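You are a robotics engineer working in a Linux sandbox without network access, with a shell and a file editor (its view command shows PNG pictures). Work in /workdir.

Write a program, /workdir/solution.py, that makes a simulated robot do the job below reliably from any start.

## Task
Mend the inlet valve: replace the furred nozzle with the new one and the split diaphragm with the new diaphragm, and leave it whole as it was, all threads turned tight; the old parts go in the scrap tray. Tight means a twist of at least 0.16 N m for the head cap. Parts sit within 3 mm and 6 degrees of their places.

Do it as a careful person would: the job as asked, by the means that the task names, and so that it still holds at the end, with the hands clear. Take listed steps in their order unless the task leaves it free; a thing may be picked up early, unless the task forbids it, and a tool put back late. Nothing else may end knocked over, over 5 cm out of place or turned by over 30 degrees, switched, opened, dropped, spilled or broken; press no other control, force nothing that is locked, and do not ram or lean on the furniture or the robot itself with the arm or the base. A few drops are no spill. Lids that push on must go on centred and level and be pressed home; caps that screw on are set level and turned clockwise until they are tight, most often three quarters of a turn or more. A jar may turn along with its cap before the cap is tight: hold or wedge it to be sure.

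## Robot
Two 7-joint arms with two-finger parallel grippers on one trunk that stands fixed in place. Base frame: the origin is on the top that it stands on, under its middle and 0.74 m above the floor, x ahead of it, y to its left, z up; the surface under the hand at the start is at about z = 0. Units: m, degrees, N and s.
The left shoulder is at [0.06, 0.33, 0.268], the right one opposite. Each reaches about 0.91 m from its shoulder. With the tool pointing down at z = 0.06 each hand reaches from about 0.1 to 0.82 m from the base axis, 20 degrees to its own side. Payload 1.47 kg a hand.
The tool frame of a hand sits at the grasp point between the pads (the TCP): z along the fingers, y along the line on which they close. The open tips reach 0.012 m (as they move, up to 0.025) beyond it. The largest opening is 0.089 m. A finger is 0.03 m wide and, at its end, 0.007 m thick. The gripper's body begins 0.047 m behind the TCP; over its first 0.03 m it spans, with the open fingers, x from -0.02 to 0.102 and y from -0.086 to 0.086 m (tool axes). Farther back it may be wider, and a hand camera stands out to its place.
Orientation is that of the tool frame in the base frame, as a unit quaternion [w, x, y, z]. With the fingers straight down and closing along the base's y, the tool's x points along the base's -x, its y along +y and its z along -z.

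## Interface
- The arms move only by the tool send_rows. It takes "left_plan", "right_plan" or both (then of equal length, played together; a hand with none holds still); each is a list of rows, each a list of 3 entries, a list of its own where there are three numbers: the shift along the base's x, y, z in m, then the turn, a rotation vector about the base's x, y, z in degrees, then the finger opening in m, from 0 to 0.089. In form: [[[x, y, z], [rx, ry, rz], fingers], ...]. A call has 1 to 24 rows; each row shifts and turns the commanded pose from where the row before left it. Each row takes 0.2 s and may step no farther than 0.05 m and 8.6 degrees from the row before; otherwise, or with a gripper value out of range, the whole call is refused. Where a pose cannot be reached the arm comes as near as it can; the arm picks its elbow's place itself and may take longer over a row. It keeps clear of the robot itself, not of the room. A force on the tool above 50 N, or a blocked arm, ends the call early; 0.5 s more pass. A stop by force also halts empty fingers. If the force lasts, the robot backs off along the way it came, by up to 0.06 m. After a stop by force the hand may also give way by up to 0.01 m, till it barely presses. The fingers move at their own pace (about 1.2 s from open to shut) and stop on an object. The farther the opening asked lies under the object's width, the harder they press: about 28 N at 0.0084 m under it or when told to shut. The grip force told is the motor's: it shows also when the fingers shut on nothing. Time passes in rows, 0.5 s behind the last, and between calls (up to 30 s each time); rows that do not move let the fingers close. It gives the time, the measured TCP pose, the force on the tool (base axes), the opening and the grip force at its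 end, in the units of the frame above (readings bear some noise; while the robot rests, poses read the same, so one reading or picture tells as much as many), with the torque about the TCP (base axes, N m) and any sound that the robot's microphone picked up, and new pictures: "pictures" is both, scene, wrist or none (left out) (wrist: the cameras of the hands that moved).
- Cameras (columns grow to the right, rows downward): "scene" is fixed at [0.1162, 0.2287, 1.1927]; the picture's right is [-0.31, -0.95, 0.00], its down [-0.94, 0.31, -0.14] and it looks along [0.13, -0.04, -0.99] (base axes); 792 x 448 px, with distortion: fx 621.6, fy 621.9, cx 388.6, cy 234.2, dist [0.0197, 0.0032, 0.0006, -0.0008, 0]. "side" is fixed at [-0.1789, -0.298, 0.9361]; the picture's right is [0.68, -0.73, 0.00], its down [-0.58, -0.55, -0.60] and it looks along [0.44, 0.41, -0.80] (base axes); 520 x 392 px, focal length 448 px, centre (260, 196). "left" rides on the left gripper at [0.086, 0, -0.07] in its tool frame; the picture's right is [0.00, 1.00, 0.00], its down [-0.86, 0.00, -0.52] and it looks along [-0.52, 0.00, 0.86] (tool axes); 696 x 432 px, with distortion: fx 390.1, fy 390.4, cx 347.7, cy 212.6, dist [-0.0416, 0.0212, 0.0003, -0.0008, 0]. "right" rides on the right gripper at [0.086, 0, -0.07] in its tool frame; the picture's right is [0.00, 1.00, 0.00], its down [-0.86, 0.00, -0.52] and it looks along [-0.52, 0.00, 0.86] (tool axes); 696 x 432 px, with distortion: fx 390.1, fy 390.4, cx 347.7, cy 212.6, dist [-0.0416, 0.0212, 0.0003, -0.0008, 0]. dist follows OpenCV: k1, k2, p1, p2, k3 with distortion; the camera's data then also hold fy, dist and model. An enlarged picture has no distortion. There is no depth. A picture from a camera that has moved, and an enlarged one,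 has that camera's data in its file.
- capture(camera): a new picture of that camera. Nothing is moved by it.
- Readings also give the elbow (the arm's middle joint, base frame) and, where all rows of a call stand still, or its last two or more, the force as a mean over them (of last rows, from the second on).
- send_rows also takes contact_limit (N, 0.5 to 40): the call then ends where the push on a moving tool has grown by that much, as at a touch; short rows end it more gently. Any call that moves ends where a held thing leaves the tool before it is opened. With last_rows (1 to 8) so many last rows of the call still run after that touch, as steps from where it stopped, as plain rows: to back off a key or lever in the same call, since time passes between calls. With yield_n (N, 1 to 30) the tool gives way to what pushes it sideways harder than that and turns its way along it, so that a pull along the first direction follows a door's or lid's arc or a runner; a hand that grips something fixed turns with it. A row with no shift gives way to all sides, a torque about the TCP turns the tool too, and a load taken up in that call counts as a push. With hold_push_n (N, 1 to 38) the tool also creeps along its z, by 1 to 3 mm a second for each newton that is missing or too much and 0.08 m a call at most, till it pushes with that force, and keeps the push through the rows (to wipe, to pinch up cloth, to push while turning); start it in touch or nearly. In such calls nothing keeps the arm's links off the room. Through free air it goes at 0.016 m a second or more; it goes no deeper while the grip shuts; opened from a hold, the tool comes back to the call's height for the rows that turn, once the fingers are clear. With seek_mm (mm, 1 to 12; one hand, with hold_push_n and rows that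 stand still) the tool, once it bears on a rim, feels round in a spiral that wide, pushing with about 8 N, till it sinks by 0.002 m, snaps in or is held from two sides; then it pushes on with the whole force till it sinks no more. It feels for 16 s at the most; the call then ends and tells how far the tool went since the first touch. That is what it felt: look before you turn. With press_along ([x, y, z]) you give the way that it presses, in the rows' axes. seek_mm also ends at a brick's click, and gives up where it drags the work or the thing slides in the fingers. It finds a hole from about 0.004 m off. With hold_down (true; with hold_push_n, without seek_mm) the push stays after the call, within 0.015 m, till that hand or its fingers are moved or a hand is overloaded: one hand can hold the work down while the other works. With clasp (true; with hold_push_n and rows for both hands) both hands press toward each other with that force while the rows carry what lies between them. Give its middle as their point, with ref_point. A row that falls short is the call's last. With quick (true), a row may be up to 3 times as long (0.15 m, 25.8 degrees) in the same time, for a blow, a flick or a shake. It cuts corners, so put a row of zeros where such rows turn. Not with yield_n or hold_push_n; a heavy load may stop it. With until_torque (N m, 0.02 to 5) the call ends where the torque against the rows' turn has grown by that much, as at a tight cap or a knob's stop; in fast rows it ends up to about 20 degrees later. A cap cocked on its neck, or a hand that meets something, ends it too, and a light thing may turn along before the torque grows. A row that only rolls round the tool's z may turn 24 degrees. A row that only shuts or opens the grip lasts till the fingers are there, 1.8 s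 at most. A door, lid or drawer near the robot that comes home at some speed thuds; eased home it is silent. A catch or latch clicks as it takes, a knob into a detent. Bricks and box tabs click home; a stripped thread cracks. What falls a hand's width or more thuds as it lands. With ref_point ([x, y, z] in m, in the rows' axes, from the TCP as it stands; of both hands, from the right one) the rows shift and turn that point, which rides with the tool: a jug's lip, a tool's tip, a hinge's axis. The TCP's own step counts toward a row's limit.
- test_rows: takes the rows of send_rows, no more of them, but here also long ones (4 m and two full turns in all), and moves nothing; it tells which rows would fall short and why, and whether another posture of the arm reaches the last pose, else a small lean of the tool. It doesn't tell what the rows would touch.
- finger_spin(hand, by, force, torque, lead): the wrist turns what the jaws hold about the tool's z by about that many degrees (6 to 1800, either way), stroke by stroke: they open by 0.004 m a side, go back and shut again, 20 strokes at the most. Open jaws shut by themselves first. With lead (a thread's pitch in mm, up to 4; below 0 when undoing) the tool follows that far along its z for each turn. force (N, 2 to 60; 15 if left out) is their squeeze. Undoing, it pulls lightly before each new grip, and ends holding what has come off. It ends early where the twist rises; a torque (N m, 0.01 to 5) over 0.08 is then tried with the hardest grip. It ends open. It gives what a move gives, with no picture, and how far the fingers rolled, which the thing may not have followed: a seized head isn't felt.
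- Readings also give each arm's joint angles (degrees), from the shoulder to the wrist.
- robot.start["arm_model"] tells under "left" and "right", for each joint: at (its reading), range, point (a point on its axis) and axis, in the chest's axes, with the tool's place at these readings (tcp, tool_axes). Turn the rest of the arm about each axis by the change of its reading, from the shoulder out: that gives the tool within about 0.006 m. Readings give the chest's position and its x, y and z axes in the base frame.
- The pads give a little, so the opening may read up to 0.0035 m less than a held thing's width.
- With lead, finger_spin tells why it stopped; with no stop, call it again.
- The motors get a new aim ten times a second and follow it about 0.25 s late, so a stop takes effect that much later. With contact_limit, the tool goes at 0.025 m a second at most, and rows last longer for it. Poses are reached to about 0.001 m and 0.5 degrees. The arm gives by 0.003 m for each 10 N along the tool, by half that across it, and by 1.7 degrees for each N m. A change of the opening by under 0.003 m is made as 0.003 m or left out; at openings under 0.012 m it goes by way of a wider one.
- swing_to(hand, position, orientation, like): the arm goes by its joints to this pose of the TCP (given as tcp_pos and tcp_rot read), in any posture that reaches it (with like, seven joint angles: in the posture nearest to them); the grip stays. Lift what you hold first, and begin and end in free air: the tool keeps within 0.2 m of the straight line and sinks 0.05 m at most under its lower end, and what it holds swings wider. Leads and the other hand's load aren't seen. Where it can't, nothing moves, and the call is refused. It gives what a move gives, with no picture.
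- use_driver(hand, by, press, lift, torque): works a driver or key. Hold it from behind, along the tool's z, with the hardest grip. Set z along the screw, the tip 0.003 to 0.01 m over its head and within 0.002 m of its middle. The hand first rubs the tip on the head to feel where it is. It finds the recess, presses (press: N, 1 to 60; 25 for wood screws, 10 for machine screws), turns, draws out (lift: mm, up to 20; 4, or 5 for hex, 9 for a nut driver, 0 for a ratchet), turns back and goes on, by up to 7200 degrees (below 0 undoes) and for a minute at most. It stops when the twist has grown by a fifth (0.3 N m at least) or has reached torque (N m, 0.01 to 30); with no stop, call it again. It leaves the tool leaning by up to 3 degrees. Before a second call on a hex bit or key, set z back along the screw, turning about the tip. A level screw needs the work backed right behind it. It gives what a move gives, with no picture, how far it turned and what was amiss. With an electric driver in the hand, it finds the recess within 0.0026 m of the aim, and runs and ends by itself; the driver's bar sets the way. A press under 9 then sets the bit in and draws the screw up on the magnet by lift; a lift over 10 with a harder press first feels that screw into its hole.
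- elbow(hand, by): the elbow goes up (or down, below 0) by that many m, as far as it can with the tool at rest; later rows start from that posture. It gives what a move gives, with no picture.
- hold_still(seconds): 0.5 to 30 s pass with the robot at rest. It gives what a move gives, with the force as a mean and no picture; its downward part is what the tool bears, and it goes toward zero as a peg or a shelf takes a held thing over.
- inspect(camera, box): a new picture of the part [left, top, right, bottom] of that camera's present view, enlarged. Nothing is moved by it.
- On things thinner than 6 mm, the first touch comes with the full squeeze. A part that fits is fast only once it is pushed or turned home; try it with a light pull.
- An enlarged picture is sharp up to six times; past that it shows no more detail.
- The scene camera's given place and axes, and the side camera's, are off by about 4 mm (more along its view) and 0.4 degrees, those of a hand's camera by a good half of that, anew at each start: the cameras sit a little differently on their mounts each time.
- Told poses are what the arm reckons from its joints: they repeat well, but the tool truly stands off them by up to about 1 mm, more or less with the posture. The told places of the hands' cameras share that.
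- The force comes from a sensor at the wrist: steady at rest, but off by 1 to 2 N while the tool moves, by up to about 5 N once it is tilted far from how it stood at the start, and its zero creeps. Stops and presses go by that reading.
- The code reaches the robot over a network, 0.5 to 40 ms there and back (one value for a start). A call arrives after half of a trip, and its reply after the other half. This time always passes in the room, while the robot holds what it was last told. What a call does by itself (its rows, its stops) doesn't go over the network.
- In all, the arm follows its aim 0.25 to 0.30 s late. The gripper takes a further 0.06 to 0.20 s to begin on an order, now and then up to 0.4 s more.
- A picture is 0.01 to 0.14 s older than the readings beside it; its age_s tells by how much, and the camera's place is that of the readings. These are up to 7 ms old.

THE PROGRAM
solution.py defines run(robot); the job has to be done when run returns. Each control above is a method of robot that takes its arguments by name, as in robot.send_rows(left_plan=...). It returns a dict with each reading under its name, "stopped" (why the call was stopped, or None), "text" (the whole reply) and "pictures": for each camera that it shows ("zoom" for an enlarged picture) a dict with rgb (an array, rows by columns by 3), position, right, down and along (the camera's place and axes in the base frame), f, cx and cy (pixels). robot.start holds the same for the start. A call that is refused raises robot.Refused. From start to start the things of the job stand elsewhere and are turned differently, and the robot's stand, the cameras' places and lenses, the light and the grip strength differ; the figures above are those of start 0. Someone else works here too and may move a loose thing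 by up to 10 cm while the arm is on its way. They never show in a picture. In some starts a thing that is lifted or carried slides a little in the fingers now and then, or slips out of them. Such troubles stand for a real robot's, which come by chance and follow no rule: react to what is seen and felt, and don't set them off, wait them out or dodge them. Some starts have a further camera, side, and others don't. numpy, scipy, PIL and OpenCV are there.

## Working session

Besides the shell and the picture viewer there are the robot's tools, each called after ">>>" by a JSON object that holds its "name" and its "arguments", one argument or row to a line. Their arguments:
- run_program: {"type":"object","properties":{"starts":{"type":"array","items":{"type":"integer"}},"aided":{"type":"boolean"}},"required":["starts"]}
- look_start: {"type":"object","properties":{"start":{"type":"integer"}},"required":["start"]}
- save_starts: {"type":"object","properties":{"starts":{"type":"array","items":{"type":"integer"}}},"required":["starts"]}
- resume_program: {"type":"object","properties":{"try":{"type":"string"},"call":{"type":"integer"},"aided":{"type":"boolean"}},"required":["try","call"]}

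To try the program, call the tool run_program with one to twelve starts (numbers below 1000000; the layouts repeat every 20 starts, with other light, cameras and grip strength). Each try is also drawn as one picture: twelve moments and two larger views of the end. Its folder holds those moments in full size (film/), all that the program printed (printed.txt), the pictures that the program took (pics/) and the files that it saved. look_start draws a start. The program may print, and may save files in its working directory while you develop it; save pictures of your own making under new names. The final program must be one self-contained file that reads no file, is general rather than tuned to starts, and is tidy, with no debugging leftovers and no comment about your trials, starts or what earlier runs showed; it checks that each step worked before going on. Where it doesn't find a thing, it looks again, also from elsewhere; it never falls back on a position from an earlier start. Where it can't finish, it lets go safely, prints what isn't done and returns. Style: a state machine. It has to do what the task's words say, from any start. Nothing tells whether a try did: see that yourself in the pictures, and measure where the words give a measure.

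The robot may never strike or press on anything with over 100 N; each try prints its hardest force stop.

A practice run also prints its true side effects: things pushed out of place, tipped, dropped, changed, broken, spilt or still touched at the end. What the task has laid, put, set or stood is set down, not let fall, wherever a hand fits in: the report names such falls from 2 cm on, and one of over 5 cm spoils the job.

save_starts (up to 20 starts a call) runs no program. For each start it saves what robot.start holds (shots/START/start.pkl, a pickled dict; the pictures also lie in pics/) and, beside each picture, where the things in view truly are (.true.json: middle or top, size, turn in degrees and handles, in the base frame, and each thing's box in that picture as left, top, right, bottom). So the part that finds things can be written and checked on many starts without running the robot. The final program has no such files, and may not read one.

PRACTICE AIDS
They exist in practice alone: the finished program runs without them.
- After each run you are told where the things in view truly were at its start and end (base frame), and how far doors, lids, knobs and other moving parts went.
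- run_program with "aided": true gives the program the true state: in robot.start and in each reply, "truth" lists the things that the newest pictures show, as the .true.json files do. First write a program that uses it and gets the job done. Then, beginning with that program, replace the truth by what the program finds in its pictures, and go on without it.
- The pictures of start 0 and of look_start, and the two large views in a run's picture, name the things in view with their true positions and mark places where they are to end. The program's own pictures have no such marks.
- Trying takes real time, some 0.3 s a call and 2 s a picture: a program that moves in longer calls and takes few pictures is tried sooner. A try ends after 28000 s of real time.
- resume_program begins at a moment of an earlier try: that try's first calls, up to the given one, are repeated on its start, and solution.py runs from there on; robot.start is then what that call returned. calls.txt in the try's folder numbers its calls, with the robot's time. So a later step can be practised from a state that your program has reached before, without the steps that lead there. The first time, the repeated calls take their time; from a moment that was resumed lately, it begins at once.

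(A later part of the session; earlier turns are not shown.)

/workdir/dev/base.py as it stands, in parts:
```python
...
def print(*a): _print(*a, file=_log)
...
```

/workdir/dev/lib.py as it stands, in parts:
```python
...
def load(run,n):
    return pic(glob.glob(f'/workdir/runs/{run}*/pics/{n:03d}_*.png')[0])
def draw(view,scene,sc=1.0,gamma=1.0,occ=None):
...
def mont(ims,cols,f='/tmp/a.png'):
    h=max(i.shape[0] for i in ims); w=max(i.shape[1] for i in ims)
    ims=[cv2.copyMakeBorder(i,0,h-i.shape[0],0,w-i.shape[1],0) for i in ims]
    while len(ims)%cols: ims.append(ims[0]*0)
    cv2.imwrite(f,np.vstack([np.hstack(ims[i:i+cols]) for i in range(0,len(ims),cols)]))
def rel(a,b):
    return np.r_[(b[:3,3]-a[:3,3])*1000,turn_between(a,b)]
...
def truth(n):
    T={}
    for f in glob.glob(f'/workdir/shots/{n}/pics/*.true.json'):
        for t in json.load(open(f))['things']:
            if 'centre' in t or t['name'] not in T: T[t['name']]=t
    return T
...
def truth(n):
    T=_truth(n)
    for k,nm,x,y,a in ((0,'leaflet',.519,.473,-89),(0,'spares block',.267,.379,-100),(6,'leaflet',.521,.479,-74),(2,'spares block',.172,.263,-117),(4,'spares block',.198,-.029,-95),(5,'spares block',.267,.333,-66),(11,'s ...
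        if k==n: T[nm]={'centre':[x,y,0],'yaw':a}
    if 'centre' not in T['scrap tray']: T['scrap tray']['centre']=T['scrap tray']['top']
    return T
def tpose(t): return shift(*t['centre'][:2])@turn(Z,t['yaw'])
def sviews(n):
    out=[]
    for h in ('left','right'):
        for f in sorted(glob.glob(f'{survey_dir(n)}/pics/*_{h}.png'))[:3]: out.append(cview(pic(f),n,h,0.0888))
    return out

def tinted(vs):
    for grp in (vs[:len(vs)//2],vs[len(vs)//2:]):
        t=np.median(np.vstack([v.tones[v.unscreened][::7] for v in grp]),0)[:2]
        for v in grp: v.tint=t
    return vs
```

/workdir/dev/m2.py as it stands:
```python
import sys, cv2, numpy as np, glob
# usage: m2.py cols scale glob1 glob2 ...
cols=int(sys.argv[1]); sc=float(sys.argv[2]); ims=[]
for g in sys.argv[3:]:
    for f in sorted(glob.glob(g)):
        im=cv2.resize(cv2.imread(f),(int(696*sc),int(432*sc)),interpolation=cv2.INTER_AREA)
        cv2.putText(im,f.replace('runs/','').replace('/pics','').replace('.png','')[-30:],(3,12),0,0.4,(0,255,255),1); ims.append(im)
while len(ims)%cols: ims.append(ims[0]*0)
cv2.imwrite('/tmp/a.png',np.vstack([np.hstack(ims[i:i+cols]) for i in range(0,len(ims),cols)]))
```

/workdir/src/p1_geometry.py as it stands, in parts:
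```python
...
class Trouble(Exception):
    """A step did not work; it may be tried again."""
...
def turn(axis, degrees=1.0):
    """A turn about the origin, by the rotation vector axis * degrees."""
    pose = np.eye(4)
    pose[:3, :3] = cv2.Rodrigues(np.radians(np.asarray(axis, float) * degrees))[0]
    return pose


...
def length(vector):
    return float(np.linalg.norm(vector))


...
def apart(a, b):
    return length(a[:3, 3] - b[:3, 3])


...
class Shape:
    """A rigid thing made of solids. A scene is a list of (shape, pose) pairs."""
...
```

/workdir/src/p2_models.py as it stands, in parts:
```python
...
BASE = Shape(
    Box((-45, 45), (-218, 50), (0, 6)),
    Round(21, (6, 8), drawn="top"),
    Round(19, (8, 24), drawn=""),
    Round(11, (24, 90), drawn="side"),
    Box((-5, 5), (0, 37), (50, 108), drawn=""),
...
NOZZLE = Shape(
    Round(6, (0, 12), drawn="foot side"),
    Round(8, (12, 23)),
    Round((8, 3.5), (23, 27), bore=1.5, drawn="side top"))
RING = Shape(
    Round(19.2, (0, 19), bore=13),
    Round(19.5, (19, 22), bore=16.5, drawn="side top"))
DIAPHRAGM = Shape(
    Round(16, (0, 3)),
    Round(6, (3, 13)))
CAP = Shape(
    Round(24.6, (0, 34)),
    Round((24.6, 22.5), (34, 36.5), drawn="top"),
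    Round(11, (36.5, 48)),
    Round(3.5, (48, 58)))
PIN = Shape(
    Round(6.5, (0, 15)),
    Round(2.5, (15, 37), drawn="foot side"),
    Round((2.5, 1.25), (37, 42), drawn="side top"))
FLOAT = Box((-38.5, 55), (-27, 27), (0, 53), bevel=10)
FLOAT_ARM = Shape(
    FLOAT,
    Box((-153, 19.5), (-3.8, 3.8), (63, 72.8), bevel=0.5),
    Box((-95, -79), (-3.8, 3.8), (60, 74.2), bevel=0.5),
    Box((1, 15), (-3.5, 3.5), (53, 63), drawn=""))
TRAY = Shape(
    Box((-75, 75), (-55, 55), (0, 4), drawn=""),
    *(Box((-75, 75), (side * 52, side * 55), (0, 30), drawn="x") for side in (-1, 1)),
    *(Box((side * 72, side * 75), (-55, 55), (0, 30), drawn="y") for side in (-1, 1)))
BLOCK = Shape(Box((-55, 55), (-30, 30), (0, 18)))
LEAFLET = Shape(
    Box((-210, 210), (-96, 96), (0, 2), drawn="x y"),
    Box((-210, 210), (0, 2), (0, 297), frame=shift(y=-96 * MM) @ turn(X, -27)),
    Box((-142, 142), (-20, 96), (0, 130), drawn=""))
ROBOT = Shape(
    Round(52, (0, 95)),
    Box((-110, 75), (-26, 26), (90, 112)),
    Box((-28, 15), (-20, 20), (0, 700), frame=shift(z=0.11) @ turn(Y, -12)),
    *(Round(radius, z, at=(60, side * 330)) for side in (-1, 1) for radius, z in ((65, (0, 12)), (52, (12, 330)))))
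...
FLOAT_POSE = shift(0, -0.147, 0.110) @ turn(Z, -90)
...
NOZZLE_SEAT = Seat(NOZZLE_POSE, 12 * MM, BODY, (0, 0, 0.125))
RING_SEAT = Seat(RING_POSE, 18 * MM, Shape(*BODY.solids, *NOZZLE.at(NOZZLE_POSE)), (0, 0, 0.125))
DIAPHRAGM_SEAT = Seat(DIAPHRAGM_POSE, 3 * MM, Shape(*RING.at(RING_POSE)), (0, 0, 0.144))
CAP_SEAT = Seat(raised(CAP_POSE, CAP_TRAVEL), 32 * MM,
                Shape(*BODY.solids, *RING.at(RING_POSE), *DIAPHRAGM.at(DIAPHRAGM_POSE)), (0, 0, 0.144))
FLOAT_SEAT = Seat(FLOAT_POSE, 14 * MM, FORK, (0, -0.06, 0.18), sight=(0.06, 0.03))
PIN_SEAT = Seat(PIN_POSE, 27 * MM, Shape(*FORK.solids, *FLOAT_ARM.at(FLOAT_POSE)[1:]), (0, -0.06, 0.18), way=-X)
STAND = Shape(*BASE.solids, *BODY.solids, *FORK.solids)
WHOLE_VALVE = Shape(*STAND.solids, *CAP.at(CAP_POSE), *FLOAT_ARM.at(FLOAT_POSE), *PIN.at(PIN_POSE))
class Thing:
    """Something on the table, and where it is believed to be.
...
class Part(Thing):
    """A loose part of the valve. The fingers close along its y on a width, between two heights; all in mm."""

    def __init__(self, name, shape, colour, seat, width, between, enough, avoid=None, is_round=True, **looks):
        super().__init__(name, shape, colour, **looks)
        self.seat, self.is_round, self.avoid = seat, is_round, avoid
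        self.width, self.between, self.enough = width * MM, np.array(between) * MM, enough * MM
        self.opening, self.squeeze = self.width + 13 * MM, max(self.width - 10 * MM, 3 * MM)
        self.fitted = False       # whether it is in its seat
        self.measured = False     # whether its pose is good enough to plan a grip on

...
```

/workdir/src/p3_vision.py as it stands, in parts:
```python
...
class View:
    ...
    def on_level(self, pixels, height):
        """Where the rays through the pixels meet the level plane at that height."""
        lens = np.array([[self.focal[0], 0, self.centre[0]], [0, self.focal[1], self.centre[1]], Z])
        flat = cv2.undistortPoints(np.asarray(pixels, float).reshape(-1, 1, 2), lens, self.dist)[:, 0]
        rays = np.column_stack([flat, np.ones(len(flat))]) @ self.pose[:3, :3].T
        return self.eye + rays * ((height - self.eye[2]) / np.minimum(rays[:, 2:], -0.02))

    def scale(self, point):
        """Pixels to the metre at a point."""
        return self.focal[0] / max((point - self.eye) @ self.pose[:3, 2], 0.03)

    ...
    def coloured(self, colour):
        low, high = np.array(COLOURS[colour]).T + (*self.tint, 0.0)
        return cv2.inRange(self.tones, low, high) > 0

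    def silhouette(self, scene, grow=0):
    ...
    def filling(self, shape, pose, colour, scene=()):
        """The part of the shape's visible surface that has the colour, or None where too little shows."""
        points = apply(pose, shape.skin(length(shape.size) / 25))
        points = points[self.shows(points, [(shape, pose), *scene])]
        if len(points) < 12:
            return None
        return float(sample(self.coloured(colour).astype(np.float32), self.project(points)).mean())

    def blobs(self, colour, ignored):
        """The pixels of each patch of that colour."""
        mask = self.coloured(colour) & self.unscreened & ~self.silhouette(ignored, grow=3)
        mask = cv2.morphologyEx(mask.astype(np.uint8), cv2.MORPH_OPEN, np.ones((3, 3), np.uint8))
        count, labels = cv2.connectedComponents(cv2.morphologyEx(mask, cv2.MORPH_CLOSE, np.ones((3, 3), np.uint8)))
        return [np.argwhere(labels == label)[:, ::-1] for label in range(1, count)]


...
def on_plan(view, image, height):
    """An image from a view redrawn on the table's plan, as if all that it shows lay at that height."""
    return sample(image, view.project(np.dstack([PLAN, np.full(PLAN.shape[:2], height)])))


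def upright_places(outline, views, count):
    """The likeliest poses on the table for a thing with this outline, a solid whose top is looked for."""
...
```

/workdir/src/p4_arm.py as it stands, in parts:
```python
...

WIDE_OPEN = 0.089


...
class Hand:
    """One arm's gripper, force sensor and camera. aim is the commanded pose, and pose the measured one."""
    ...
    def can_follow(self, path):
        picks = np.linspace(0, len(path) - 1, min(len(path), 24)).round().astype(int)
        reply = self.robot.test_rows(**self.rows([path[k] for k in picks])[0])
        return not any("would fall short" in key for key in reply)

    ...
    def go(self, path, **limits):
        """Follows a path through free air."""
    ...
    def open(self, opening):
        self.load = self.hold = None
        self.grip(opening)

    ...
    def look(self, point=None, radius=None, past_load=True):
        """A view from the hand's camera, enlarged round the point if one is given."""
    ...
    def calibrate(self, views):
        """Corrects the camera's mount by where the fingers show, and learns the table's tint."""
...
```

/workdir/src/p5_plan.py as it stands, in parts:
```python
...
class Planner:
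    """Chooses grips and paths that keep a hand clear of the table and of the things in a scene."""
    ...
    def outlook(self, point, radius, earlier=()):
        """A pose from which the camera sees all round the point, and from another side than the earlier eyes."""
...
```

```bash
cd /workdir; python3 dev/m2.py 4 0.55 'runs/007_start0/pics/2[2-7]*.png' runs/008_start0/pics/292_zoom.png runs/008_start0/pics/299_right.png runs/008_start0/pics/311_right.png runs/009_start0/pics/44*.png runs/009_start0/pics/459_right.png runs/004_start0/pics/02[35]_right.png; cat dev/e6.py dev/e7.py dev/e8.py
```

```text
def run(robot):
    b = Bot(robot); h='right'
    A=[0.33,0.175]
    def down(xy,z0,z1,tag,lim=3):
        b.move(h,list(xy)+[z0]); b.move(h,list(xy)+[z1],step=0.001,contact_limit=lim); b.show(h,tag)
    b.move(h,[0.253,-0.14,0.22])
    down([0.253,-0.14],0.055,0.03,'in tray',2)
    b.grip(h,0.03); b.move(h,[0.253,-0.14,0.24])
    R=Rx(20)@Rz(-90)@DOWN
    N=np.array([0.488,0.216,0.018]); zt=R[:,2]
    R=Rz(0)@DOWN
    R=Rx(25)@Rz(90)@DOWN
    print(robot.test_rows(right_plan=[[[0.2,0.3,0],[0,0,0],0.03],[[0,0,0],[0,0,90],0.03],[[0,0,0],[25,0,0],0.03],[[0.03,0.05,-0.2],[0,0,0],0.03]]))
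    R=Rx(25)@Rz(-90)@DOWN; zt=R[:,2]
    b.move(h,[0.488,0.10,0.24],R)
    b.move(h,N-0.08*zt,R); b.move(h,N-0.016*zt,R); b.show(h)
    b.grip(h,0.004); b.show(h,'grip noz')
    b.move(h,N-0.016*zt+[0,0,0.01],R);b.move(h,[0.47,0.13,0.24],R)
    c=tp(robot,h,'new nozzle'); zoom_at(b,h,b.pos(h)+0.02*zt,100,c)
    R=Rz(90)@R; zt=R[:,2]
    P=np.array(A+[0.131])-0.016*zt
    b.move(h,P+[0,0,0.08],R); 
    b.move(h,P+[0,0,0.02],R); 
    c=tp(robot,h,'new nozzle')
    down(P[:2]+[0.001,0.0],P[2]+0.016,P[2]-0.004,'noz in')
    tp(robot,h,'new nozzle')
    b.grip(h,0.03); b.move(h,P+[0,0,0.09]); tp(robot,h,'new nozzle')
    b.move(h,[0.42,0.151,0.24],Rz(-90)@DOWN,g=0.054); b.move(h,[0.42,0.151,0.031]); b.grip(h,0.03)
    b.move(h,[0.42,0.151,0.22]); b.move(h,A+[0.22]); 
    down([0.3315,0.175],0.16,0.148,'ring on'); tp(robot,h,'seat ring')
    b.grip(h,0.054); b.move(h,A+[0.24]); tp(robot,h,'seat ring')
    b.move(h,[0.261,0.242,0.24],Rz(-45)@DOWN,g=0.028); b.move(h,[0.261,0.242,0.0295]); b.grip(h,0.004); b.show(h,'grip dia')
    b.move(h,[0.261,0.242,0.22]); b.move(h,A+[0.22])
    down([0.3315,0.175],0.178,0.166,'dia on'); tp(robot,h,'new diaphragm')
    b.grip(h,0.028); b.move(h,A+[0.24]); tp(robot,h,'new diaphragm')
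    b.move(h,[0.22,0.091,0.24],Rz(-45)@DOWN,g=0.066); b.move(h,[0.22,0.091,0.046]); b.grip(h,0.04); b.show(h,'grip cap')
    b.move(h,[0.22,0.091,0.24]); b.move(h,A+[0.24])
    down([0.331,0.175],0.195,0.16,'cap on',4); tp(robot,h,'head cap')
    z=b.pos(h)[2]
    for k in range(22):
        r=b.move(h,A+[z-0.0006],Rz(-135)@DOWN,until_torque=0.25); b.show(h,'turn'); z-=0.0006
        tp(robot,h,'head cap')
        if r['stopped']: print(r['text'][-400:]); break
        b.grip(h,0.062); b.move(h,A+[z],Rz(-45)@DOWN); b.grip(h,0.04)
def run(robot):
    b = Bot(robot); h='right'
    A=[0.33,0.175]
    def down(xy,z0,z1,tag,lim=3):
        b.move(h,list(xy)+[z0]); b.move(h,list(xy)+[z1],step=0.001,contact_limit=lim); b.show(h,tag)
    b.grip(h,0.062); b.move(h,A+[0.158],Rz(-80)@DOWN); b.show(h,'open'); b.grip(h,0.04); b.show(h,'grip')
    b.move(h,None,Rz(-50)@DOWN); b.show(h,'back'); tp(robot,h,'head cap')
    for a in (-62,-70,-74,-78,-81,-84,-87,-90,-93,-96):
        b.move(h,None,Rz(a)@DOWN,astep=2); b.show(h,'turn %d'%a)
        if b.last[h+'_torque'][2]>0.36: break
    tp(robot,h,'head cap')
    b.grip(h,0.062); b.show(h,'open'); b.move(h,A+[0.25],Rz(-90)@DOWN,g=0.075); tp(robot,h,'head cap')
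    b.move(h,[0.45,-0.099,0.25]); b.move(h,[0.45,-0.099,0.045]); b.grip(h,0.044); b.move(h,[0.45,-0.099,0.22])
    b.move(h,[0.33,0.028,0.22]); b.move(h,[0.33,0.028,0.18]);  tp(robot,h,'float arm')
    down([0.3305,0.0275],0.172,0.15,'float in');  tp(robot,h,'float arm')
    b.grip(h,0.075); b.move(h,[0.33,0.028,0.25]); tp(robot,h,'float arm')
    b.move(h,[0.20,-0.001,0.25],DOWN,g=0.03); b.move(h,[0.20,-0.001,0.0275]); b.grip(h,0.0); b.show(h,'pin')
    b.move(h,[0.20,-0.001,0.21]); b.move(h,[0.26,0.115,0.21]); b.move(h,[0.268,0.1158,0.198]);c=tp(robot,h,'pivot pin'); zoom_at(b,h,[0.32,0.115,0.177],70,c)
    b.move(h,[0.308,0.1158,0.198],step=0.001,contact_limit=6); b.show(h,'pin in'); tp(robot,h,'pivot pin','float arm')
    b.grip(h,0.03); b.move(h,[0.30,0.115,0.26]); tp(robot,h)
def run(robot):
    b = Bot(robot); h='right'
    T={}
    def upd(cam='scene'):
        r=robot.capture(camera=cam)
        for x in r['truth']:
            if 'centre' in x or x['name'] not in T:
                c=np.array(x.get('centre',x.get('top')))
                if x['name'] in T and x['name']!=held[0] and np.linalg.norm(T[x['name']]['c'][:2]-c[:2])>0.004: print('  MOVED',x['name'],T[x['name']]['c'],c,b.last['time_s'])
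                T[x['name']]=dict(x,c=c)
    held=[None]
    for hh,sg in (('left',1),('right',-1)):
        p=b.pos(hh); b.move(hh,[p[0],p[1],0.42])
    def swing(hh,p,R,like):
        r=b.up(robot.swing_to(hand=hh,position=p,orientation=R2q(R),like=like)); b.cmd[hh]=(np.array(p,float),R); b.show(hh,'swing')
    swing('left',[0.20,0.62,0.42],Rz(180)@DOWN,[-64,-20,0,90,0,100,-64])
    swing('right',[0.38,-0.33,0.42],Rz(-90)@DOWN,[0,-20,0,90,0,100,-90])
    upd()
    V=T['head cap']['c'].copy(); V[2]=0
    def at(x,y,z): return V+[x,y,z]
    def spot(rad):
        best=None
        for x in np.arange(0.14,0.5,0.01):
            for y in np.arange(-0.3,0.1,0.01):
                if np.hypot(x-0.06,y+0.33)<0.27 or np.hypot(x,y)<0.22: continue
                d=np.hypot(max(abs(x-V[0])-0.04,0),max(abs(y-V[1]+0.08)-0.12,0))-0.03
                for n,t in T.items():
                    if t['c'][2]>0.1 and n!='leaflet': continue
                    if n=='leaflet': d=min(d,np.hypot(max(abs(x-t['c'][0])-0.12,0),max(abs(y-t['c'][1])-0.22,0))-0.04)
                    else: d=min(d,np.hypot(x-t['c'][0],y-t['c'][1])-max(t['size'][:2])/2)
                if best is None or d>best[0]: best=(d,x,y)
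        print('spot',np.round(best,3))
        return np.array([best[1],best[2],0])
    def rel(n,tag):
        upd(h); t=T[n]
        print('  ',tag,n,np.round((t['c']-b.pos(h))*1000),t['yaw'],t.get('tilt'),'w',b.last[h+'_grip_width'],'t',b.last['time_s'])
    def mv(*a,**k):
        r=b.move(h,*a,**k)
        if r['stopped'] and 'as much as' not in r['stopped']: print('  !!',r['stopped'], r['text'].split('chest axes')[1][50:], b.pos(h))
    def carry(n,dest,z,op):
        held[0]=n
        p=b.cmd[h][0]; mv([p[0],p[1],0.25]); rel(n,'lifted')
        mv([dest[0],dest[1],0.25]); rel(n,'over')
        mv([dest[0],dest[1],z+0.012]); rel(n,'low')
        mv([dest[0],dest[1],z-0.005],step=0.002,contact_limit=2); b.grip(h,op)
        mv([dest[0],dest[1],0.25]); upd(h); print('   put',T[n]['c']-dest,T[n].get('tilt')); held[0]=None
    R9=Rz(-90)@DOWN
    mv(at(-0.026,-0.06,0.27),DOWN,g=0.03); upd(h); mv(at(-0.026,-0.06,0.197)); b.grip(h,0.0); mv(at(-0.061,-0.06,0.197),step=0.005); held[0]='pivot pin'; rel('pivot pin','got')
    carry('pivot pin',spot(0.03),0.028,0.03)
    mv(at(0,-0.145,0.25),R9,g=0.075); mv(at(0,-0.145,0.155)); b.grip(h,0.044); rel('float arm','got')
    carry('float arm',spot(0.1),0.045,0.075)
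    z=0.154
    mv(at(0,0,0.25),Rz(-138)@DOWN,g=0.062); mv(at(0,0,z))
    for k in range(16):
        b.grip(h,0.04); z+=0.00065; mv(at(0,0,z),Rz(-44)@DOWN,astep=23)
        if k<15: b.grip(h,0.06); mv(None,Rz(-138)@DOWN,astep=23)
    rel('head cap','got'); carry('head cap',spot(0.03),0.042,0.064)
    tr=T['scrap tray']['c']*[1,1,0]
    mv(at(0,0,0.25),R9,g=0.028); upd(h); mv(at(0,0,0.171)); b.grip(h,0.004); rel('split diaphragm','got'); carry('split diaphragm',tr+[0.03,0.02,0],0.034,0.028)
    mv(at(0,0,0.25),R9,g=0.054); mv(at(0,0,0.153)); b.grip(h,0.03); rel('seat ring','got'); carry('seat ring',spot(0.03),0.031,0.054)
    mv(at(0,0,0.25),R9,g=0.03); mv(at(0,0,0.154)); b.grip(h,0.004); rel('furred nozzle','got'); carry('furred nozzle',tr+[0.03,-0.02,0],0.045,0.03)
    upd()
```

View /tmp/a.png

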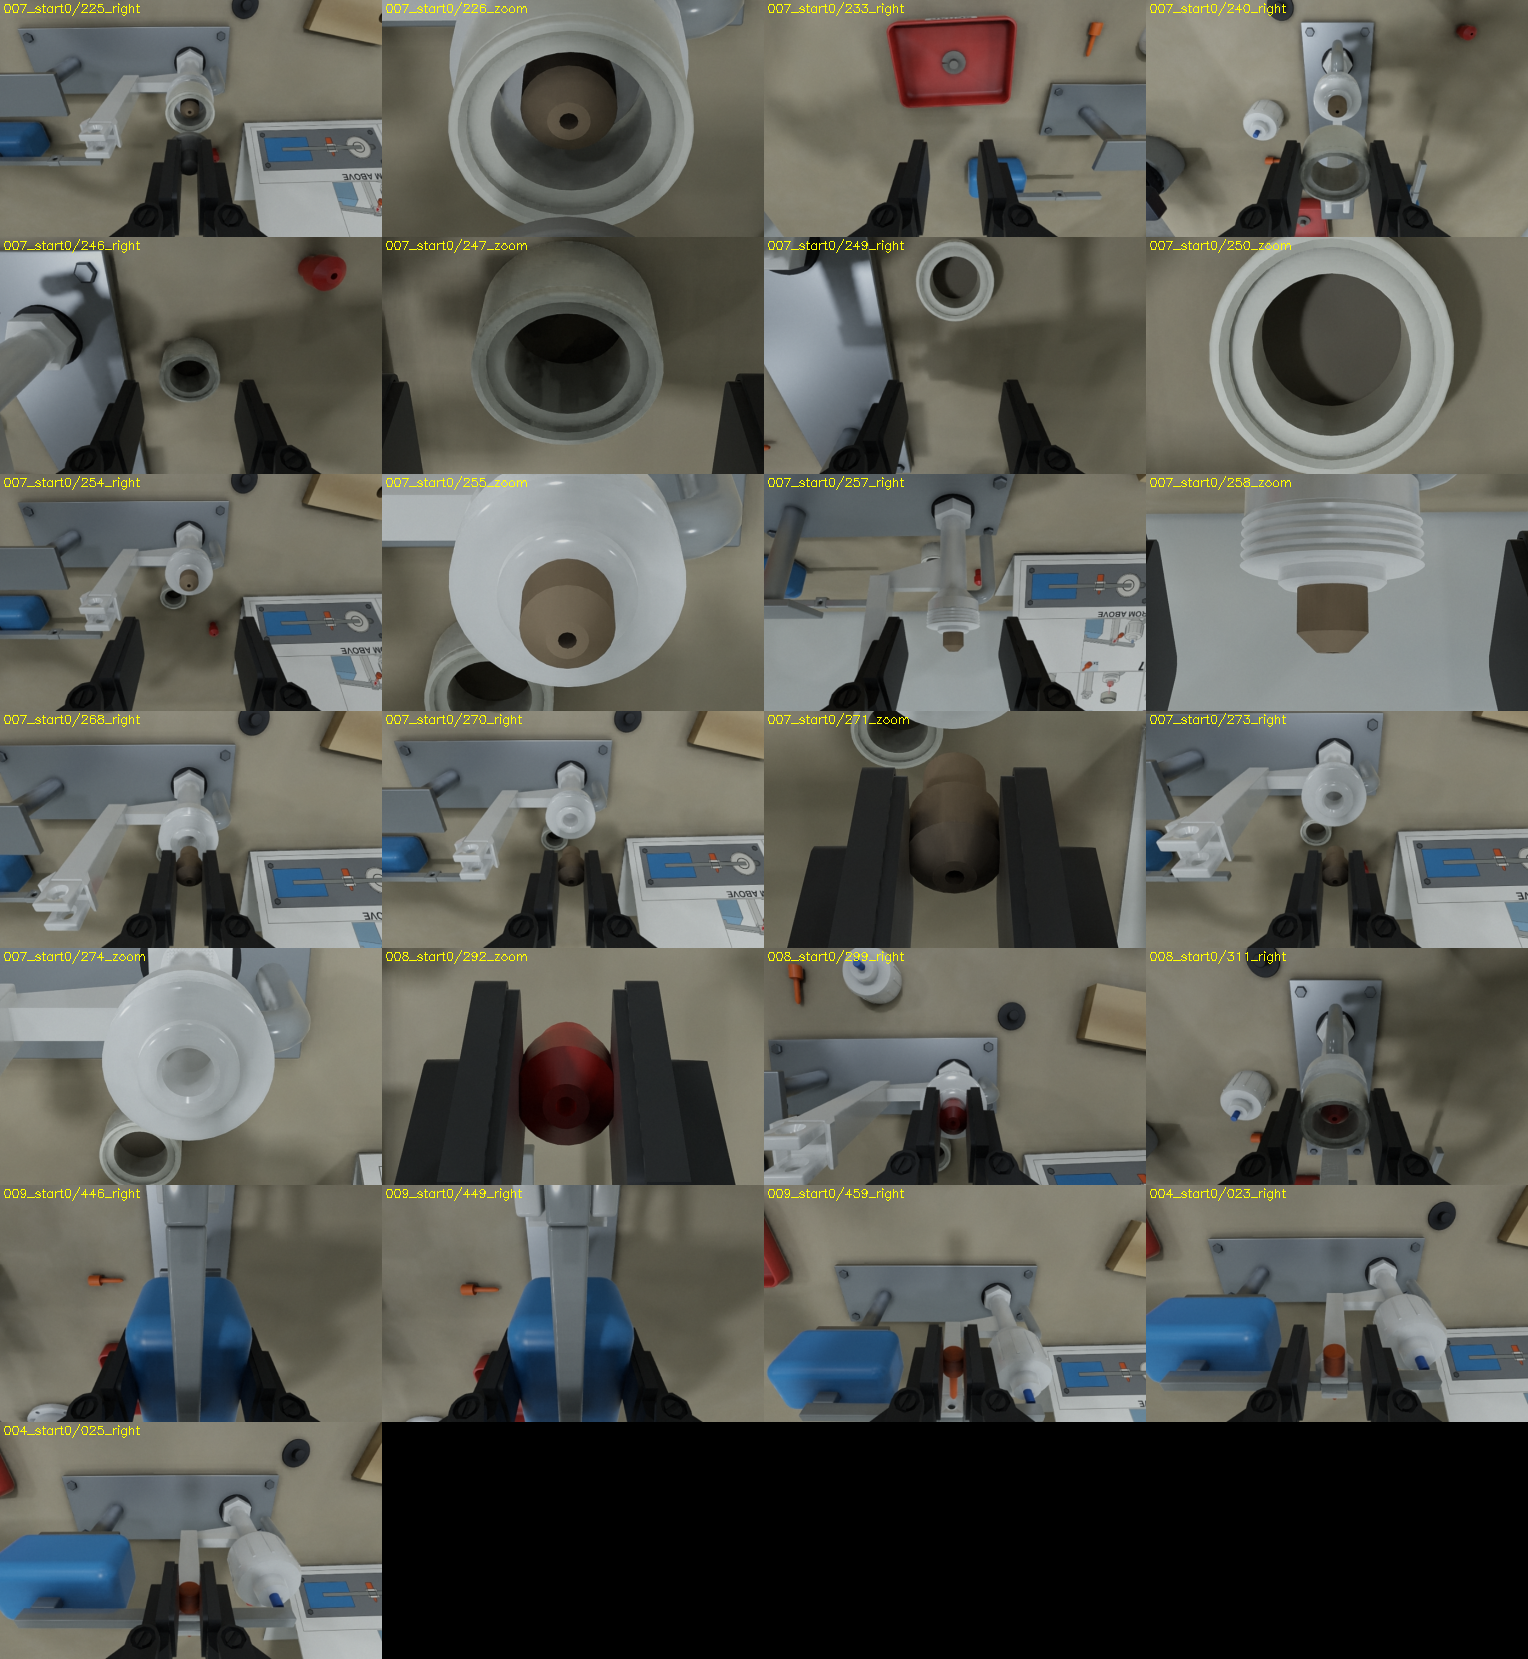

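```bash
cd /workdir; cat > src/p6_bench.py <<'E'


# -------------------------------------------------------------------------------------------- finding

STATIONS = ((-20, 0.46), (0, 0.22), (60, 0.38))    # azimuth inwards and radius of the survey's pictures
ON_TABLE = (4, 4, 0, 0, 0, 3)                      # the slack of a thing that rests as it is believed to


class Bench:
    """The things on the table, the hands, and the looking that tells where the things are."""

    def __init__(self, robot):
        self.hands = [Hand(robot, side) for side in ("right", "left")]
        self.valve = Thing("valve", STAND, "blue", BASE.solids[0], Shape(FLOAT_ARM.at(FLOAT_POSE)[0]))
        self.tray = Thing("scrap tray", TRAY, "red", Box((-74, 74), (-54, 54), (0, 30)))
        self.block = Thing("spares block", BLOCK, "wood", BLOCK.solids[0])
        self.leaflet = Thing("leaflet", LEAFLET, "pale", LEAFLET.solids[0], Shape(LEAFLET.solids[1]))
        self.old_nozzle, self.new_nozzle = (
            Part(name, NOZZLE, colour, NOZZLE_SEAT, 16, (12, 23), 9)
            for name, colour in (("furred nozzle", "brown"), ("new nozzle", "red")))
        self.old_diaphragm, self.new_diaphragm = (
            Part(name, DIAPHRAGM, colour, DIAPHRAGM_SEAT, 12, (3, 13), 7, avoid=DIAPHRAGM.solids[0])
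            for name, colour in (("split diaphragm", "pale"), ("new diaphragm", "black")))
        self.ring = Part("seat ring", RING, "pale", RING_SEAT, 39, (0, 22), 14, outline=RING.solids[1])
        self.cap = Part("head cap", CAP, "white", CAP_SEAT, 50, (4, 33), 22, outline=CAP.solids[0])
        self.pin = Part("pivot pin", PIN, "orange", PIN_SEAT, 13, (0, 15), 11, lies=90)
        self.float = Part("float arm", FLOAT_ARM, "blue", FLOAT_SEAT, 54, (12, 43), 20, is_round=False,
                          patch=Shape(FLOAT))
        self.parts = [self.old_nozzle, self.ring, self.old_diaphragm, self.cap, self.float, self.pin,
                      self.new_nozzle, self.new_diaphragm]
        self.things = [self.valve, self.tray, self.block, self.leaflet, *self.parts]
        self.bare = np.zeros(PLAN.shape[:2], bool)     # where the plan shows bare table
        self.banned = []                               # (side, pose) that a hand was found not to reach

    def scene(self, *without):
        left_out = [*without, *(hand.load for hand in self.hands)]
        return [(ROBOT, np.eye(4))] + [(thing.shape, thing.pose) for thing in self.things
                                       if thing.pose is not None and thing not in left_out]

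    def planner(self, hand, *without):
        return Planner(hand, self.scene(*without), self.banned)

    def travel(self, hand, goal):
        """Takes a hand to a pose through free air, with the other hand out of its way."""
        for other in self.hands:
            if other is not hand and apart(other.aim, other.home) > 0.01:
                other.go(self.planner(other).path(other.home))
        path = self.planner(hand).path(goal)
        if not hand.can_follow(path):
            self.banned.append((hand.side, goal))
            raise Trouble(f"the {hand.side} hand cannot reach its goal")
        hand.go(path)

    def view_of(self, point, radius, margin, earlier=()):
        """A view of a ball round the point, from whichever hand gets the better one."""
        busy = [hand for hand in self.hands if hand.load]
        offers = [(*self.planner(hand).outlook(point, radius, earlier), hand) for hand in busy or self.hands]
        pose, _, hand = min(offers, key=lambda offer: offer[1] + 0.5 * (apart(offer[2].aim, offer[2].home) < 0.01))
        if pose is None:
            raise Trouble("no camera can be brought to look there")
        if not busy:
            hand.opening = LOOKING
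        self.travel(hand, pose)
        return hand.look(point, radius + margin)

    def tour(self):
        """Views of the whole table, from high above all things. The cameras are calibrated on the way."""
        views = []
        for hand in reversed(self.hands):
            if hand.load:
                continue
            hand.opening, seen = LOOKING, []
            for azimuth, radius in STATIONS:
                self.travel(hand, hand.arm.pose(azimuth * hand.arm.inward, radius, 0.46, 0, 0, -10))
                seen.append(hand.look())
            views += hand.calibrate(seen)
        return views

    def colouring(self, thing, pose, views):
        """How much of a thing's patch has its colour in the views, were it at that pose."""
        scene = self.scene(thing)
        shares = [view.filling(thing.patch, pose, thing.colour, scene) for view in views]
        shares = [share for share in shares if share is not None]
        return float(np.mean(shares)) if shares else 0.0

    def sighting(self, thing, pose, views, slack, frame=None):
        """The fit of a thing near a pose, with its merit: what its edges and its colour say for it."""
        fit = Fit(thing.shape, pose, views, slack, self.scene(thing), frame)
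        fit.merit = fit.support * min(self.colouring(thing, fit.pose, views) / 0.6, 1.0)
        return fit

    def locate(self, thing, views):
        """Looks for an upright thing all over the views. Tells whether it was found."""
        places = sorted(upright_places(thing.outline, views, 8), key=lambda p: -self.colouring(thing, p, views))
        fits = [self.sighting(thing, place, views, (10, 10, 0, 0, 0, 3)) for place in places[:3]]
        best = max(fits, key=lambda fit: fit.merit)
        thing.pose = best.pose if best.merit > 0.2 else None
        return thing.pose is not None

    def map_table(self, views):
        votes = 0.0
        for view in views:
            open_to_view = view.unscreened & ~view.silhouette(self.scene())
            votes += on_plan(view, np.where(view.coloured("table"), 1, -1).astype(np.float32) * open_to_view, 0.0)
        self.bare = cv2.medianBlur((votes > 0.3).astype(np.uint8), 7) > 0

    def patches(self, part, view):
        """The patches in a view that may be the part: for each its place, its pixels and how well its size suits."""
        others = [thing for thing in self.things if thing is not part and thing.pose is not None]
        ignored = [(thing.shape, thing.pose) for thing in others
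                   if thing is self.leaflet or thing.colour == part.colour]
        found = []
        for pixels in view.blobs(part.colour, [(ROBOT, np.eye(4)), *ignored]):
            point = view.on_level(pixels.mean(0), part.patch.size.min() / 2)[0]
            size = len(pixels) / view.scale(point) ** 2 / (0.75 * np.sort(part.patch.size)[1:].prod())
            if 0.15 < size < 2.0 and (point[:2] > PLAN[0, 0]).all() and (point[:2] < PLAN[-1, -1]).all():
                found.append((point, pixels, min(size, 1 / size)))
        return found

    def candidates(self, part, views):
        """Points where the part may lie, the likeliest first."""
        found = [(point, suits) for view in views for point, _, suits in self.patches(part, view)]
        points = []
        while found:
            point, _ = max(found, key=lambda a: a[1] + sum(b[1] for b in found if length(a[0] - b[0]) < 0.03))
            found = [other for other in found if length(other[0] - point) > 0.04]
            points.append(point)
        return points
E
python3 - <<'E'
import re
p='/workdir/src/p2_models.py'; s=open(p).read()
s=s.replace('''def __init__(self, name, shape, colour, seat, width, between, enough, avoid=None, is_round=True, **looks):
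        super().__init__(name, shape, colour, **looks)
        self.seat, self.is_round, self.avoid = seat, is_round, avoid''','''def __init__(self, name, shape, colour, seat, width, between, enough, avoid=None, is_round=True, lies=0, **looks):
        super().__init__(name, shape, colour, **looks)
        self.seat, self.is_round, self.avoid, self.lies = seat, is_round, avoid, lies''')
open(p,'w').write(s)
p='/workdir/src/p4_arm.py'; s=open(p).read()
s=s.replace("WIDE_OPEN = 0.089\n","WIDE_OPEN, LOOKING = 0.089, 0.06\n")
open(p,'w').write(s)
E
cat > dev/t14.py <<'E'
exec(open('/workdir/dev/lib.py').read())
class R: pass
ims=[]
for n in map(int,sys.argv[1:]):
    r=R(); r.start=pickle.load(open(f'shots/{n}/start.pkl','rb'))
    B=Bench(r); T=truth(n); T['valve']={'centre':T['head cap']['centre'],'yaw':0}; vs=tinted(sviews(n)); vs=[vs[i] for i in (1,2,4,5)]
    row=[]; t0=time.time()
    B.valve.shape=WHOLE_VALVE
    sg=B.sighting; log=[]
    def s2(*a,**k):
        f=sg(*a,**k); log.append(f'{f.support:.2f}/{f.merit:.2f}'); return f
    B.sighting=s2
    for th in (B.valve,B.leaflet,B.tray,B.block):
        log.clear(); ok=B.locate(th,vs)
        e=rel(tpose(T[th.name]),th.pose)[[0,1,5]].round(1) if ok and th.name in T else ok
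        row.append(f"{th.name[:7]} {e} {' '.join(log)}")
    B.map_table(vs)
    for p in (B.new_nozzle,B.new_diaphragm):
        c=B.candidates(p,vs); row.append(f"{p.name} {[round(length(x[:2]-T[p.name]['centre'][:2])*1000) for x in c]}")
    print(n,f'{time.time()-t0:.0f}s',' | '.join(row),flush=True)
    cv2.imwrite(f'/tmp/bare{n:02d}.png',B.bare.astype(np.uint8).T[::-1,::-1]*255)
E
(python3 dev/t14.py 0 1 2 3 4 5 6 7 8 9 > /tmp/o1 2>&1 &  python3 dev/t14.py 10 11 12 13 14 15 16 17 18 19 > /tmp/o2 2>&1; wait); cat /tmp/o1 /tmp/o2
```

```text
0 16s valve [-0.1  1.5 -0. ] 0.83/0.83 0.67/0.67 0.83/0.83 | leaflet [0.2 2.8 1. ] 0.71/0.71 0.52/0.52 0.72/0.72 | scrap t [  0.6  -0.2 179.6] 0.85/0.85 0.85/0.85 0.48/0.48 | spares  [ -0.1   0.9 179.7] 0.80/0.80 0.80/0.80 0.69/0.03 | new nozzle [7] | new diaphragm [1, 254, 966, 206, 140, 245, 620]
1 17s valve [ 0.2  1.6 -0. ] 0.80/0.80 0.44/0.44 0.43/0.40 | leaflet [  2.3  -1.5 179.6] 0.50/0.50 0.41/0.41 0.50/0.50 | scrap t [   1.5    2.  -179.7] 0.89/0.89 0.89/0.89 0.33/0.01 | spares  True 0.85/0.85 0.85/0.85 0.75/0.75 | new nozzle [9, 254] | new diaphragm [1, 203, 511, 420, 471, 407, 662, 456, 82, 278, 409, 686, 503, 757]
2 16s valve [-0.6  1.7  0.3] 0.47/0.47 0.77/0.77 0.77/0.77 | leaflet [-0.6  0.2  0.1] 0.61/0.61 0.97/0.97 0.64/0.64 | scrap t [  1.1   2.8 179.7] 0.69/0.69 0.69/0.69 0.84/0.84 | spares  [   0.9    1.8 -179.9] 0.83/0.83 0.83/0.83 0.48/0.48 | new nozzle [7] | new diaphragm [6, 138, 187, 389, 49, 880, 148, 199]
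3 17s valve [ 0.8  1.3 -0.1] 0.80/0.80 0.48/0.48 0.80/0.80 | leaflet [   0.2    2.4 -179.9] 0.70/0.70 0.81/0.81 0.61/0.61 | scrap t [  0.9   1.9 179.8] 0.66/0.66 0.66/0.66 0.86/0.86 | spares  True 0.82/0.82 0.82/0.82 0.62/0.15 | new nozzle [8] | new diaphragm [126, 2, 116, 777, 844, 158, 417]
4 16s valve [-1.  -0.1 -0. ] 0.53/0.53 0.78/0.78 0.44/0.44 | leaflet [-1.1  0.4  0. ] 0.76/0.76 0.75/0.75 0.96/0.96 | scrap t [   0.2    1.  -179.3] 0.85/0.66 0.85/0.66 0.45/0.00 | spares  [ -1.2   0.2 179.7] 0.82/0.82 0.82/0.82 0.61/0.61 | new nozzle [2] | new diaphragm [2, 284, 547, 218, 522, 566, 351]
5 16s valve [-0.4  0.7  0.1] 0.81/0.81 0.81/0.81 0.82/0.82 | leaflet [ 0.1  0.5 -0.1] 0.98/0.98 0.98/0.98 0.67/0.67 | scrap t [   1.9    0.3 -179.8] 0.88/0.88 0.88/0.88 0.58/0.58 | spares  [  -0.4    0.7 -179.6] 0.93/0.93 0.93/0.93 0.67/0.12 | new nozzle [3] | new diaphragm [132, 0, 271, 251, 925]
6 16s valve [0.1 1.3 0. ] 0.82/0.82 0.59/0.59 0.82/0.82 | leaflet [  10.7    5.1 -179.8] 0.55/0.55 0.58/0.58 0.40/0.40 | scrap t [   0.6   -0.7 -179.8] 0.87/0.87 0.87/0.87 0.90/0.90 | spares  True 0.80/0.80 0.80/0.80 0.59/0.59 | new nozzle [2, 730] | new diaphragm [2, 156, 136, 95, 859, 698, 511, 811, 609]
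7 16s valve [-0.3  1.5  0.1] 0.80/0.80 0.54/0.54 0.46/0.46 | leaflet True 0.59/0.59 0.93/0.93 0.85/0.85 | scrap t [  1.    2.2 179.6] 0.70/0.70 0.70/0.70 0.84/0.84 | spares  True 0.78/0.78 0.78/0.78 0.78/0.78 | new nozzle [5] | new diaphragm [370, 269, 4, 423]
8 16s valve [0.7 0.8 0.2] 0.34/0.34 0.84/0.84 0.48/0.48 | leaflet [ 0.5  2.2 -0.1] 0.67/0.67 0.84/0.84 0.46/0.44 | scrap t [  2.4   1.9 179.1] 0.89/0.89 0.89/0.89 0.77/0.72 | spares  True 0.55/0.55 0.55/0.55 0.49/0.49 | new nozzle [8] | new diaphragm [3, 247]
9 17s valve [-0.4 -0.2 -0.1] 0.79/0.79 0.27/0.13 0.41/0.05 | leaflet [  0.3   3.  179.9] 0.51/0.51 0.42/0.42 0.51/0.51 | scrap t [   1.4   -0.3 -179.6] 0.66/0.66 0.66/0.66 0.86/0.86 | spares  True 0.94/0.94 0.94/0.94 0.57/0.57 | new nozzle [4, 538] | new diaphragm [4, 565, 867, 177, 1031, 577, 626, 744, 609, 701, 680, 579, 142]
10 15s valve [ 0.4  1.6 -0. ] 0.81/0.81 0.80/0.80 0.58/0.58 | leaflet True 0.79/0.79 0.63/0.63 0.98/0.98 | scrap t [   1.5    1.2 -179.9] 0.66/0.66 0.66/0.66 0.83/0.83 | spares  True 0.93/0.93 0.93/0.93 0.74/0.73 | new nozzle [8] | new diaphragm [1, 132, 59, 84, 102]
11 18s valve [0.3 0.2 0.7] 0.71/0.71 0.46/0.31 0.43/0.29 | leaflet [ -1.7  -1.3 179.8] 0.41/0.41 0.57/0.57 0.57/0.57 | scrap t [  2.1  -1.3 178.8] 0.79/0.79 0.78/0.78 0.55/0.55 | spares  [   1.1   -0.2 -176.5] 0.77/0.77 0.77/0.77 0.48/0.48 | new nozzle [5, 406] | new diaphragm [152, 5, 140, 163, 609]
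12 18s valve [-0.9  0.4  0.1] 0.77/0.77 0.55/0.55 0.49/0.41 | leaflet [  2.6  -4.4 179.5] 0.56/0.56 0.68/0.68 0.66/0.66 | scrap t [  -0.1    0.2 -179.5] 0.79/0.79 0.79/0.79 0.62/0.62 | spares  [  -0.5    0.7 -179.7] 0.87/0.87 0.87/0.87 0.49/0.49 | new nozzle [4] | new diaphragm [3, 318, 505, 392, 269]
13 17s valve [-1.3  1.1  0.1] 0.46/0.46 0.81/0.81 0.81/0.81 | leaflet [ 3.5 17.8 -0.4] 0.32/0.32 0.43/0.43 0.54/0.54 | scrap t [  1.9  17.9 179.6] 0.66/0.66 0.66/0.66 0.77/0.77 | spares  True 0.91/0.91 0.91/0.91 0.56/0.56 | new nozzle [7, 483] | new diaphragm [354, 2, 259, 401, 448, 881, 420, 419, 279]
14 18s valve [-1.1 -1.9  0.2] 0.77/0.77 0.41/0.25 0.51/0.35 | leaflet [-0.1 -1.3  0.3] 0.54/0.54 0.87/0.87 0.64/0.64 | scrap t [   1.6   -1.9 -179.5] 0.85/0.85 0.85/0.85 0.91/0.91 | spares  True 0.82/0.82 0.82/0.82 0.48/0.48 | new nozzle [5] | new diaphragm [257, 3, 454, 358, 327]
15 16s valve [0.7 0.4 0.1] 0.77/0.77 0.53/0.53 0.53/0.48 | leaflet [1.5 1.4 1.3] 0.78/0.78 0.77/0.77 1.00/1.00 | scrap t [   2.7    1.1 -179.1] 0.86/0.86 0.86/0.86 0.65/0.65 | spares  [  1.5   0.5 179.8] 0.89/0.89 0.89/0.89 0.62/0.62 | new nozzle [6] | new diaphragm [1, 230, 417]
16 17s valve [0.6 1.5 0. ] 0.80/0.80 0.50/0.39 0.44/0.29 | leaflet [   8.4   -0.3 -179.7] 0.65/0.65 0.50/0.50 0.52/0.52 | scrap t [   1.7    1.5 -179.1] 0.84/0.84 0.84/0.84 0.84/0.84 | spares  [  1.7   1.4 179.6] 0.83/0.83 0.83/0.83 0.48/0.48 | new nozzle [10, 444] | new diaphragm [3, 211, 408, 353, 385, 319, 535]
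17 17s valve [-0.8  0.6  0.2] 0.77/0.77 0.41/0.26 0.48/0.31 | leaflet [-0.3  2.   0. ] 0.63/0.63 0.59/0.59 0.96/0.96 | scrap t [   1.7    0.9 -179.9] 0.82/0.82 0.82/0.82 0.59/0.59 | spares  True 0.64/0.64 0.64/0.64 0.93/0.93 | new nozzle [8] | new diaphragm [2, 264, 454, 421, 465]
18 17s valve [-0.1  0.4  0.1] 0.78/0.78 0.78/0.78 0.48/0.48 | leaflet [ 2.  -6.   0.2] 0.61/0.61 0.89/0.89 0.21/0.17 | scrap t [  1.4   0.3 179.9] 0.85/0.85 0.85/0.85 0.57/0.57 | spares  [  0.1   0.3 179.5] 0.84/0.84 0.84/0.84 0.66/0.23 | new nozzle [4] | new diaphragm [9, 194, 320, 1025, 136]
19 17s valve [-1.2  1.8  0.2] 0.84/0.84 0.44/0.44 0.28/0.14 | leaflet [  -0.4    4.6 -178.9] 0.52/0.52 0.40/0.40 0.55/0.55 | scrap t [  1.3   1.6 179.7] 0.89/0.89 0.89/0.89 0.67/0.43 | spares  True 0.86/0.86 0.86/0.86 0.71/0.02 | new nozzle [6] | new diaphragm [149, 850, 650, 265, 7, 756, 617, 309, 905, 201, 595]
```

```bash
cd /workdir; python3 - <<'E'
p='/workdir/src/p6_bench.py'; s=open(p).read()
s=s.replace('''        fits = [self.sighting(thing, place, views, (10, 10, 0, 0, 0, 3)) for place in places[:3]]
        best = max(fits, key=lambda fit: fit.merit)
        thing.pose = best.pose if best.merit > 0.2 else None
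''','''        fits = [self.sighting(thing, place, views, (10, 10, 0, 0, 0, 3)) for place in places[:3]]
        turned = max(fits, key=lambda fit: fit.merit).pose @ turn(Z, 180)
        best = max(*fits, self.sighting(thing, turned, views, (15, 15, 0, 0, 0, 3)), key=lambda fit: fit.merit)
        thing.pose = best.pose if best.merit > 0.4 else None
''')
open(p,'w').write(s)
E
cat > dev/t15.py <<'E'
exec(open('/workdir/dev/lib.py').read())
class R: pass
for n in map(int,sys.argv[1:]):
    r=R(); r.start=pickle.load(open(f'shots/{n}/start.pkl','rb'))
    B=Bench(r); T=truth(n); T['valve']={'centre':T['head cap']['centre'],'yaw':0}; vs=tinted(sviews(n)); vs=[vs[i] for i in (1,2,4,5)]
    B.valve.shape=WHOLE_VALVE
    row=[]
    for th in (B.valve,B.leaflet,B.tray,B.block):
        ok=B.locate(th,vs)
        row.append(f"{th.name[:7]} {rel(tpose(T[th.name]),th.pose)[[0,1,5]].round(1) if ok and th.name in T else ok}")
    print(n,*row,flush=True)
    pickle.dump({t.name:t.pose for t in B.things},open(f'/tmp/fix{n}.pkl','wb'))
E
(python3 dev/t15.py 0 1 2 3 4 5 6 7 8 9 > /tmp/o1 2>&1 &  python3 dev/t15.py 10 11 12 13 14 15 16 17 18 19 > /tmp/o2 2>&1; wait); cat /tmp/o1 /tmp/o2
cat > dev/t16.py <<'E'
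exec(open('/workdir/dev/lib.py').read())
class R: pass
ims=[]
for n in map(int,sys.argv[1:]):
    r=R(); r.start=pickle.load(open(f'shots/{n}/start.pkl','rb'))
    B=Bench(r); T=truth(n); vs=tinted(sviews(n)); vs=[vs[i] for i in (1,2,4,5)]
    B.valve.shape=WHOLE_VALVE
    for t in B.things: t.pose=pickle.load(open(f'/tmp/fix{n}.pkl','rb'))[t.name]
    for v in vs:
        im=draw(v,B.scene()[1:],1,0.7)
        for p,px,s in B.patches(B.new_diaphragm,v):
            im[px[:,1],px[:,0]]=(255,0,255); cv2.putText(im,f'{s:.2f}',tuple(px.max(0).tolist()),0,0.6,(0,255,255),2)
        ims.append(cv2.resize(im,None,fx=.6,fy=.6,interpolation=cv2.INTER_AREA))
mont(ims,4)
E
python3 dev/t16.py 3 7 13 19 14
```

```text
0 valve [-0.1  1.5 -0. ] leaflet [0.2 2.8 1. ] scrap t [ 0.5  2.7 -0.5] spares  [-0.1  0.9 -0.3]
1 valve [ 0.2  1.6 -0. ] leaflet [ 1.9  0.6 -0.3] scrap t [   1.5    2.  -179.7] spares  True
2 valve [-0.6  1.7  0.3] leaflet [-0.6  0.2  0.1] scrap t [  1.1   2.8 179.7] spares  [   0.9    1.8 -179.9]
3 valve [ 0.8  1.3 -0.1] leaflet [0.3 2.  0.1] scrap t [  0.9   1.9 179.8] spares  True
4 valve [-1.  -0.1 -0. ] leaflet [-1.1  0.4  0. ] scrap t [   0.2    1.  -179.3] spares  [-1.2  0.3 -0.4]
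5 valve [-0.4  0.7  0.1] leaflet [ 0.1  0.5 -0.1] scrap t [   1.9    0.3 -179.8] spares  [  -0.4    0.7 -179.6]
6 valve [0.1 1.3 0. ] leaflet [0.2 1.9 0.6] scrap t [   0.6   -0.7 -179.8] spares  True
7 valve [-0.3  1.5  0.1] leaflet True scrap t [  1.    2.2 179.6] spares  True
8 valve [0.7 0.8 0.2] leaflet [ 0.5  2.2 -0.1] scrap t [  2.4   1.9 179.1] spares  True
9 valve [-0.4 -0.2 -0.1] leaflet [ 0.1  1.7 -0. ] scrap t [   1.4   -0.3 -179.6] spares  True
10 valve [ 0.4  1.6 -0. ] leaflet True scrap t [   1.5    1.2 -179.9] spares  True
11 valve [0.3 0.2 0.7] leaflet [-2.1 -1.6 -0.2] scrap t [ 2.1 -1.3 -1.2] spares  [   1.1   -0.2 -176.5]
12 valve [-0.9  0.4  0.1] leaflet [ 1.6  1.1 -0.4] scrap t [  -0.1    0.2 -179.5] spares  [  -0.5    0.7 -179.7]
13 valve [-1.3  1.1  0.1] leaflet [ 3.5 17.8 -0.4] scrap t [-0.4  2.1 -0.1] spares  True
14 valve [-1.1 -1.9  0.2] leaflet [-0.1 -1.3  0.3] scrap t [   1.6   -1.9 -179.5] spares  True
15 valve [0.7 0.4 0.1] leaflet [1.5 1.4 1.3] scrap t [2.7 1.2 1. ] spares  [  1.5   0.5 179.8]
16 valve [0.6 1.5 0. ] leaflet [1.6 1.5 0.3] scrap t [   1.7    1.5 -179.1] spares  [  1.7   1.4 179.6]
17 valve [-0.8  0.6  0.2] leaflet [-0.3  2.   0. ] scrap t [1.7 1.  0. ] spares  True
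18 valve [-0.1  0.4  0.1] leaflet [ 2.  -6.   0.2] scrap t [  1.4   0.3 179.9] spares  [  0.1   0.3 179.5]
19 valve [-1.2  1.8  0.2] leaflet [-0.6  3.3  0.8] scrap t [  1.3   1.6 179.7] spares  True
```

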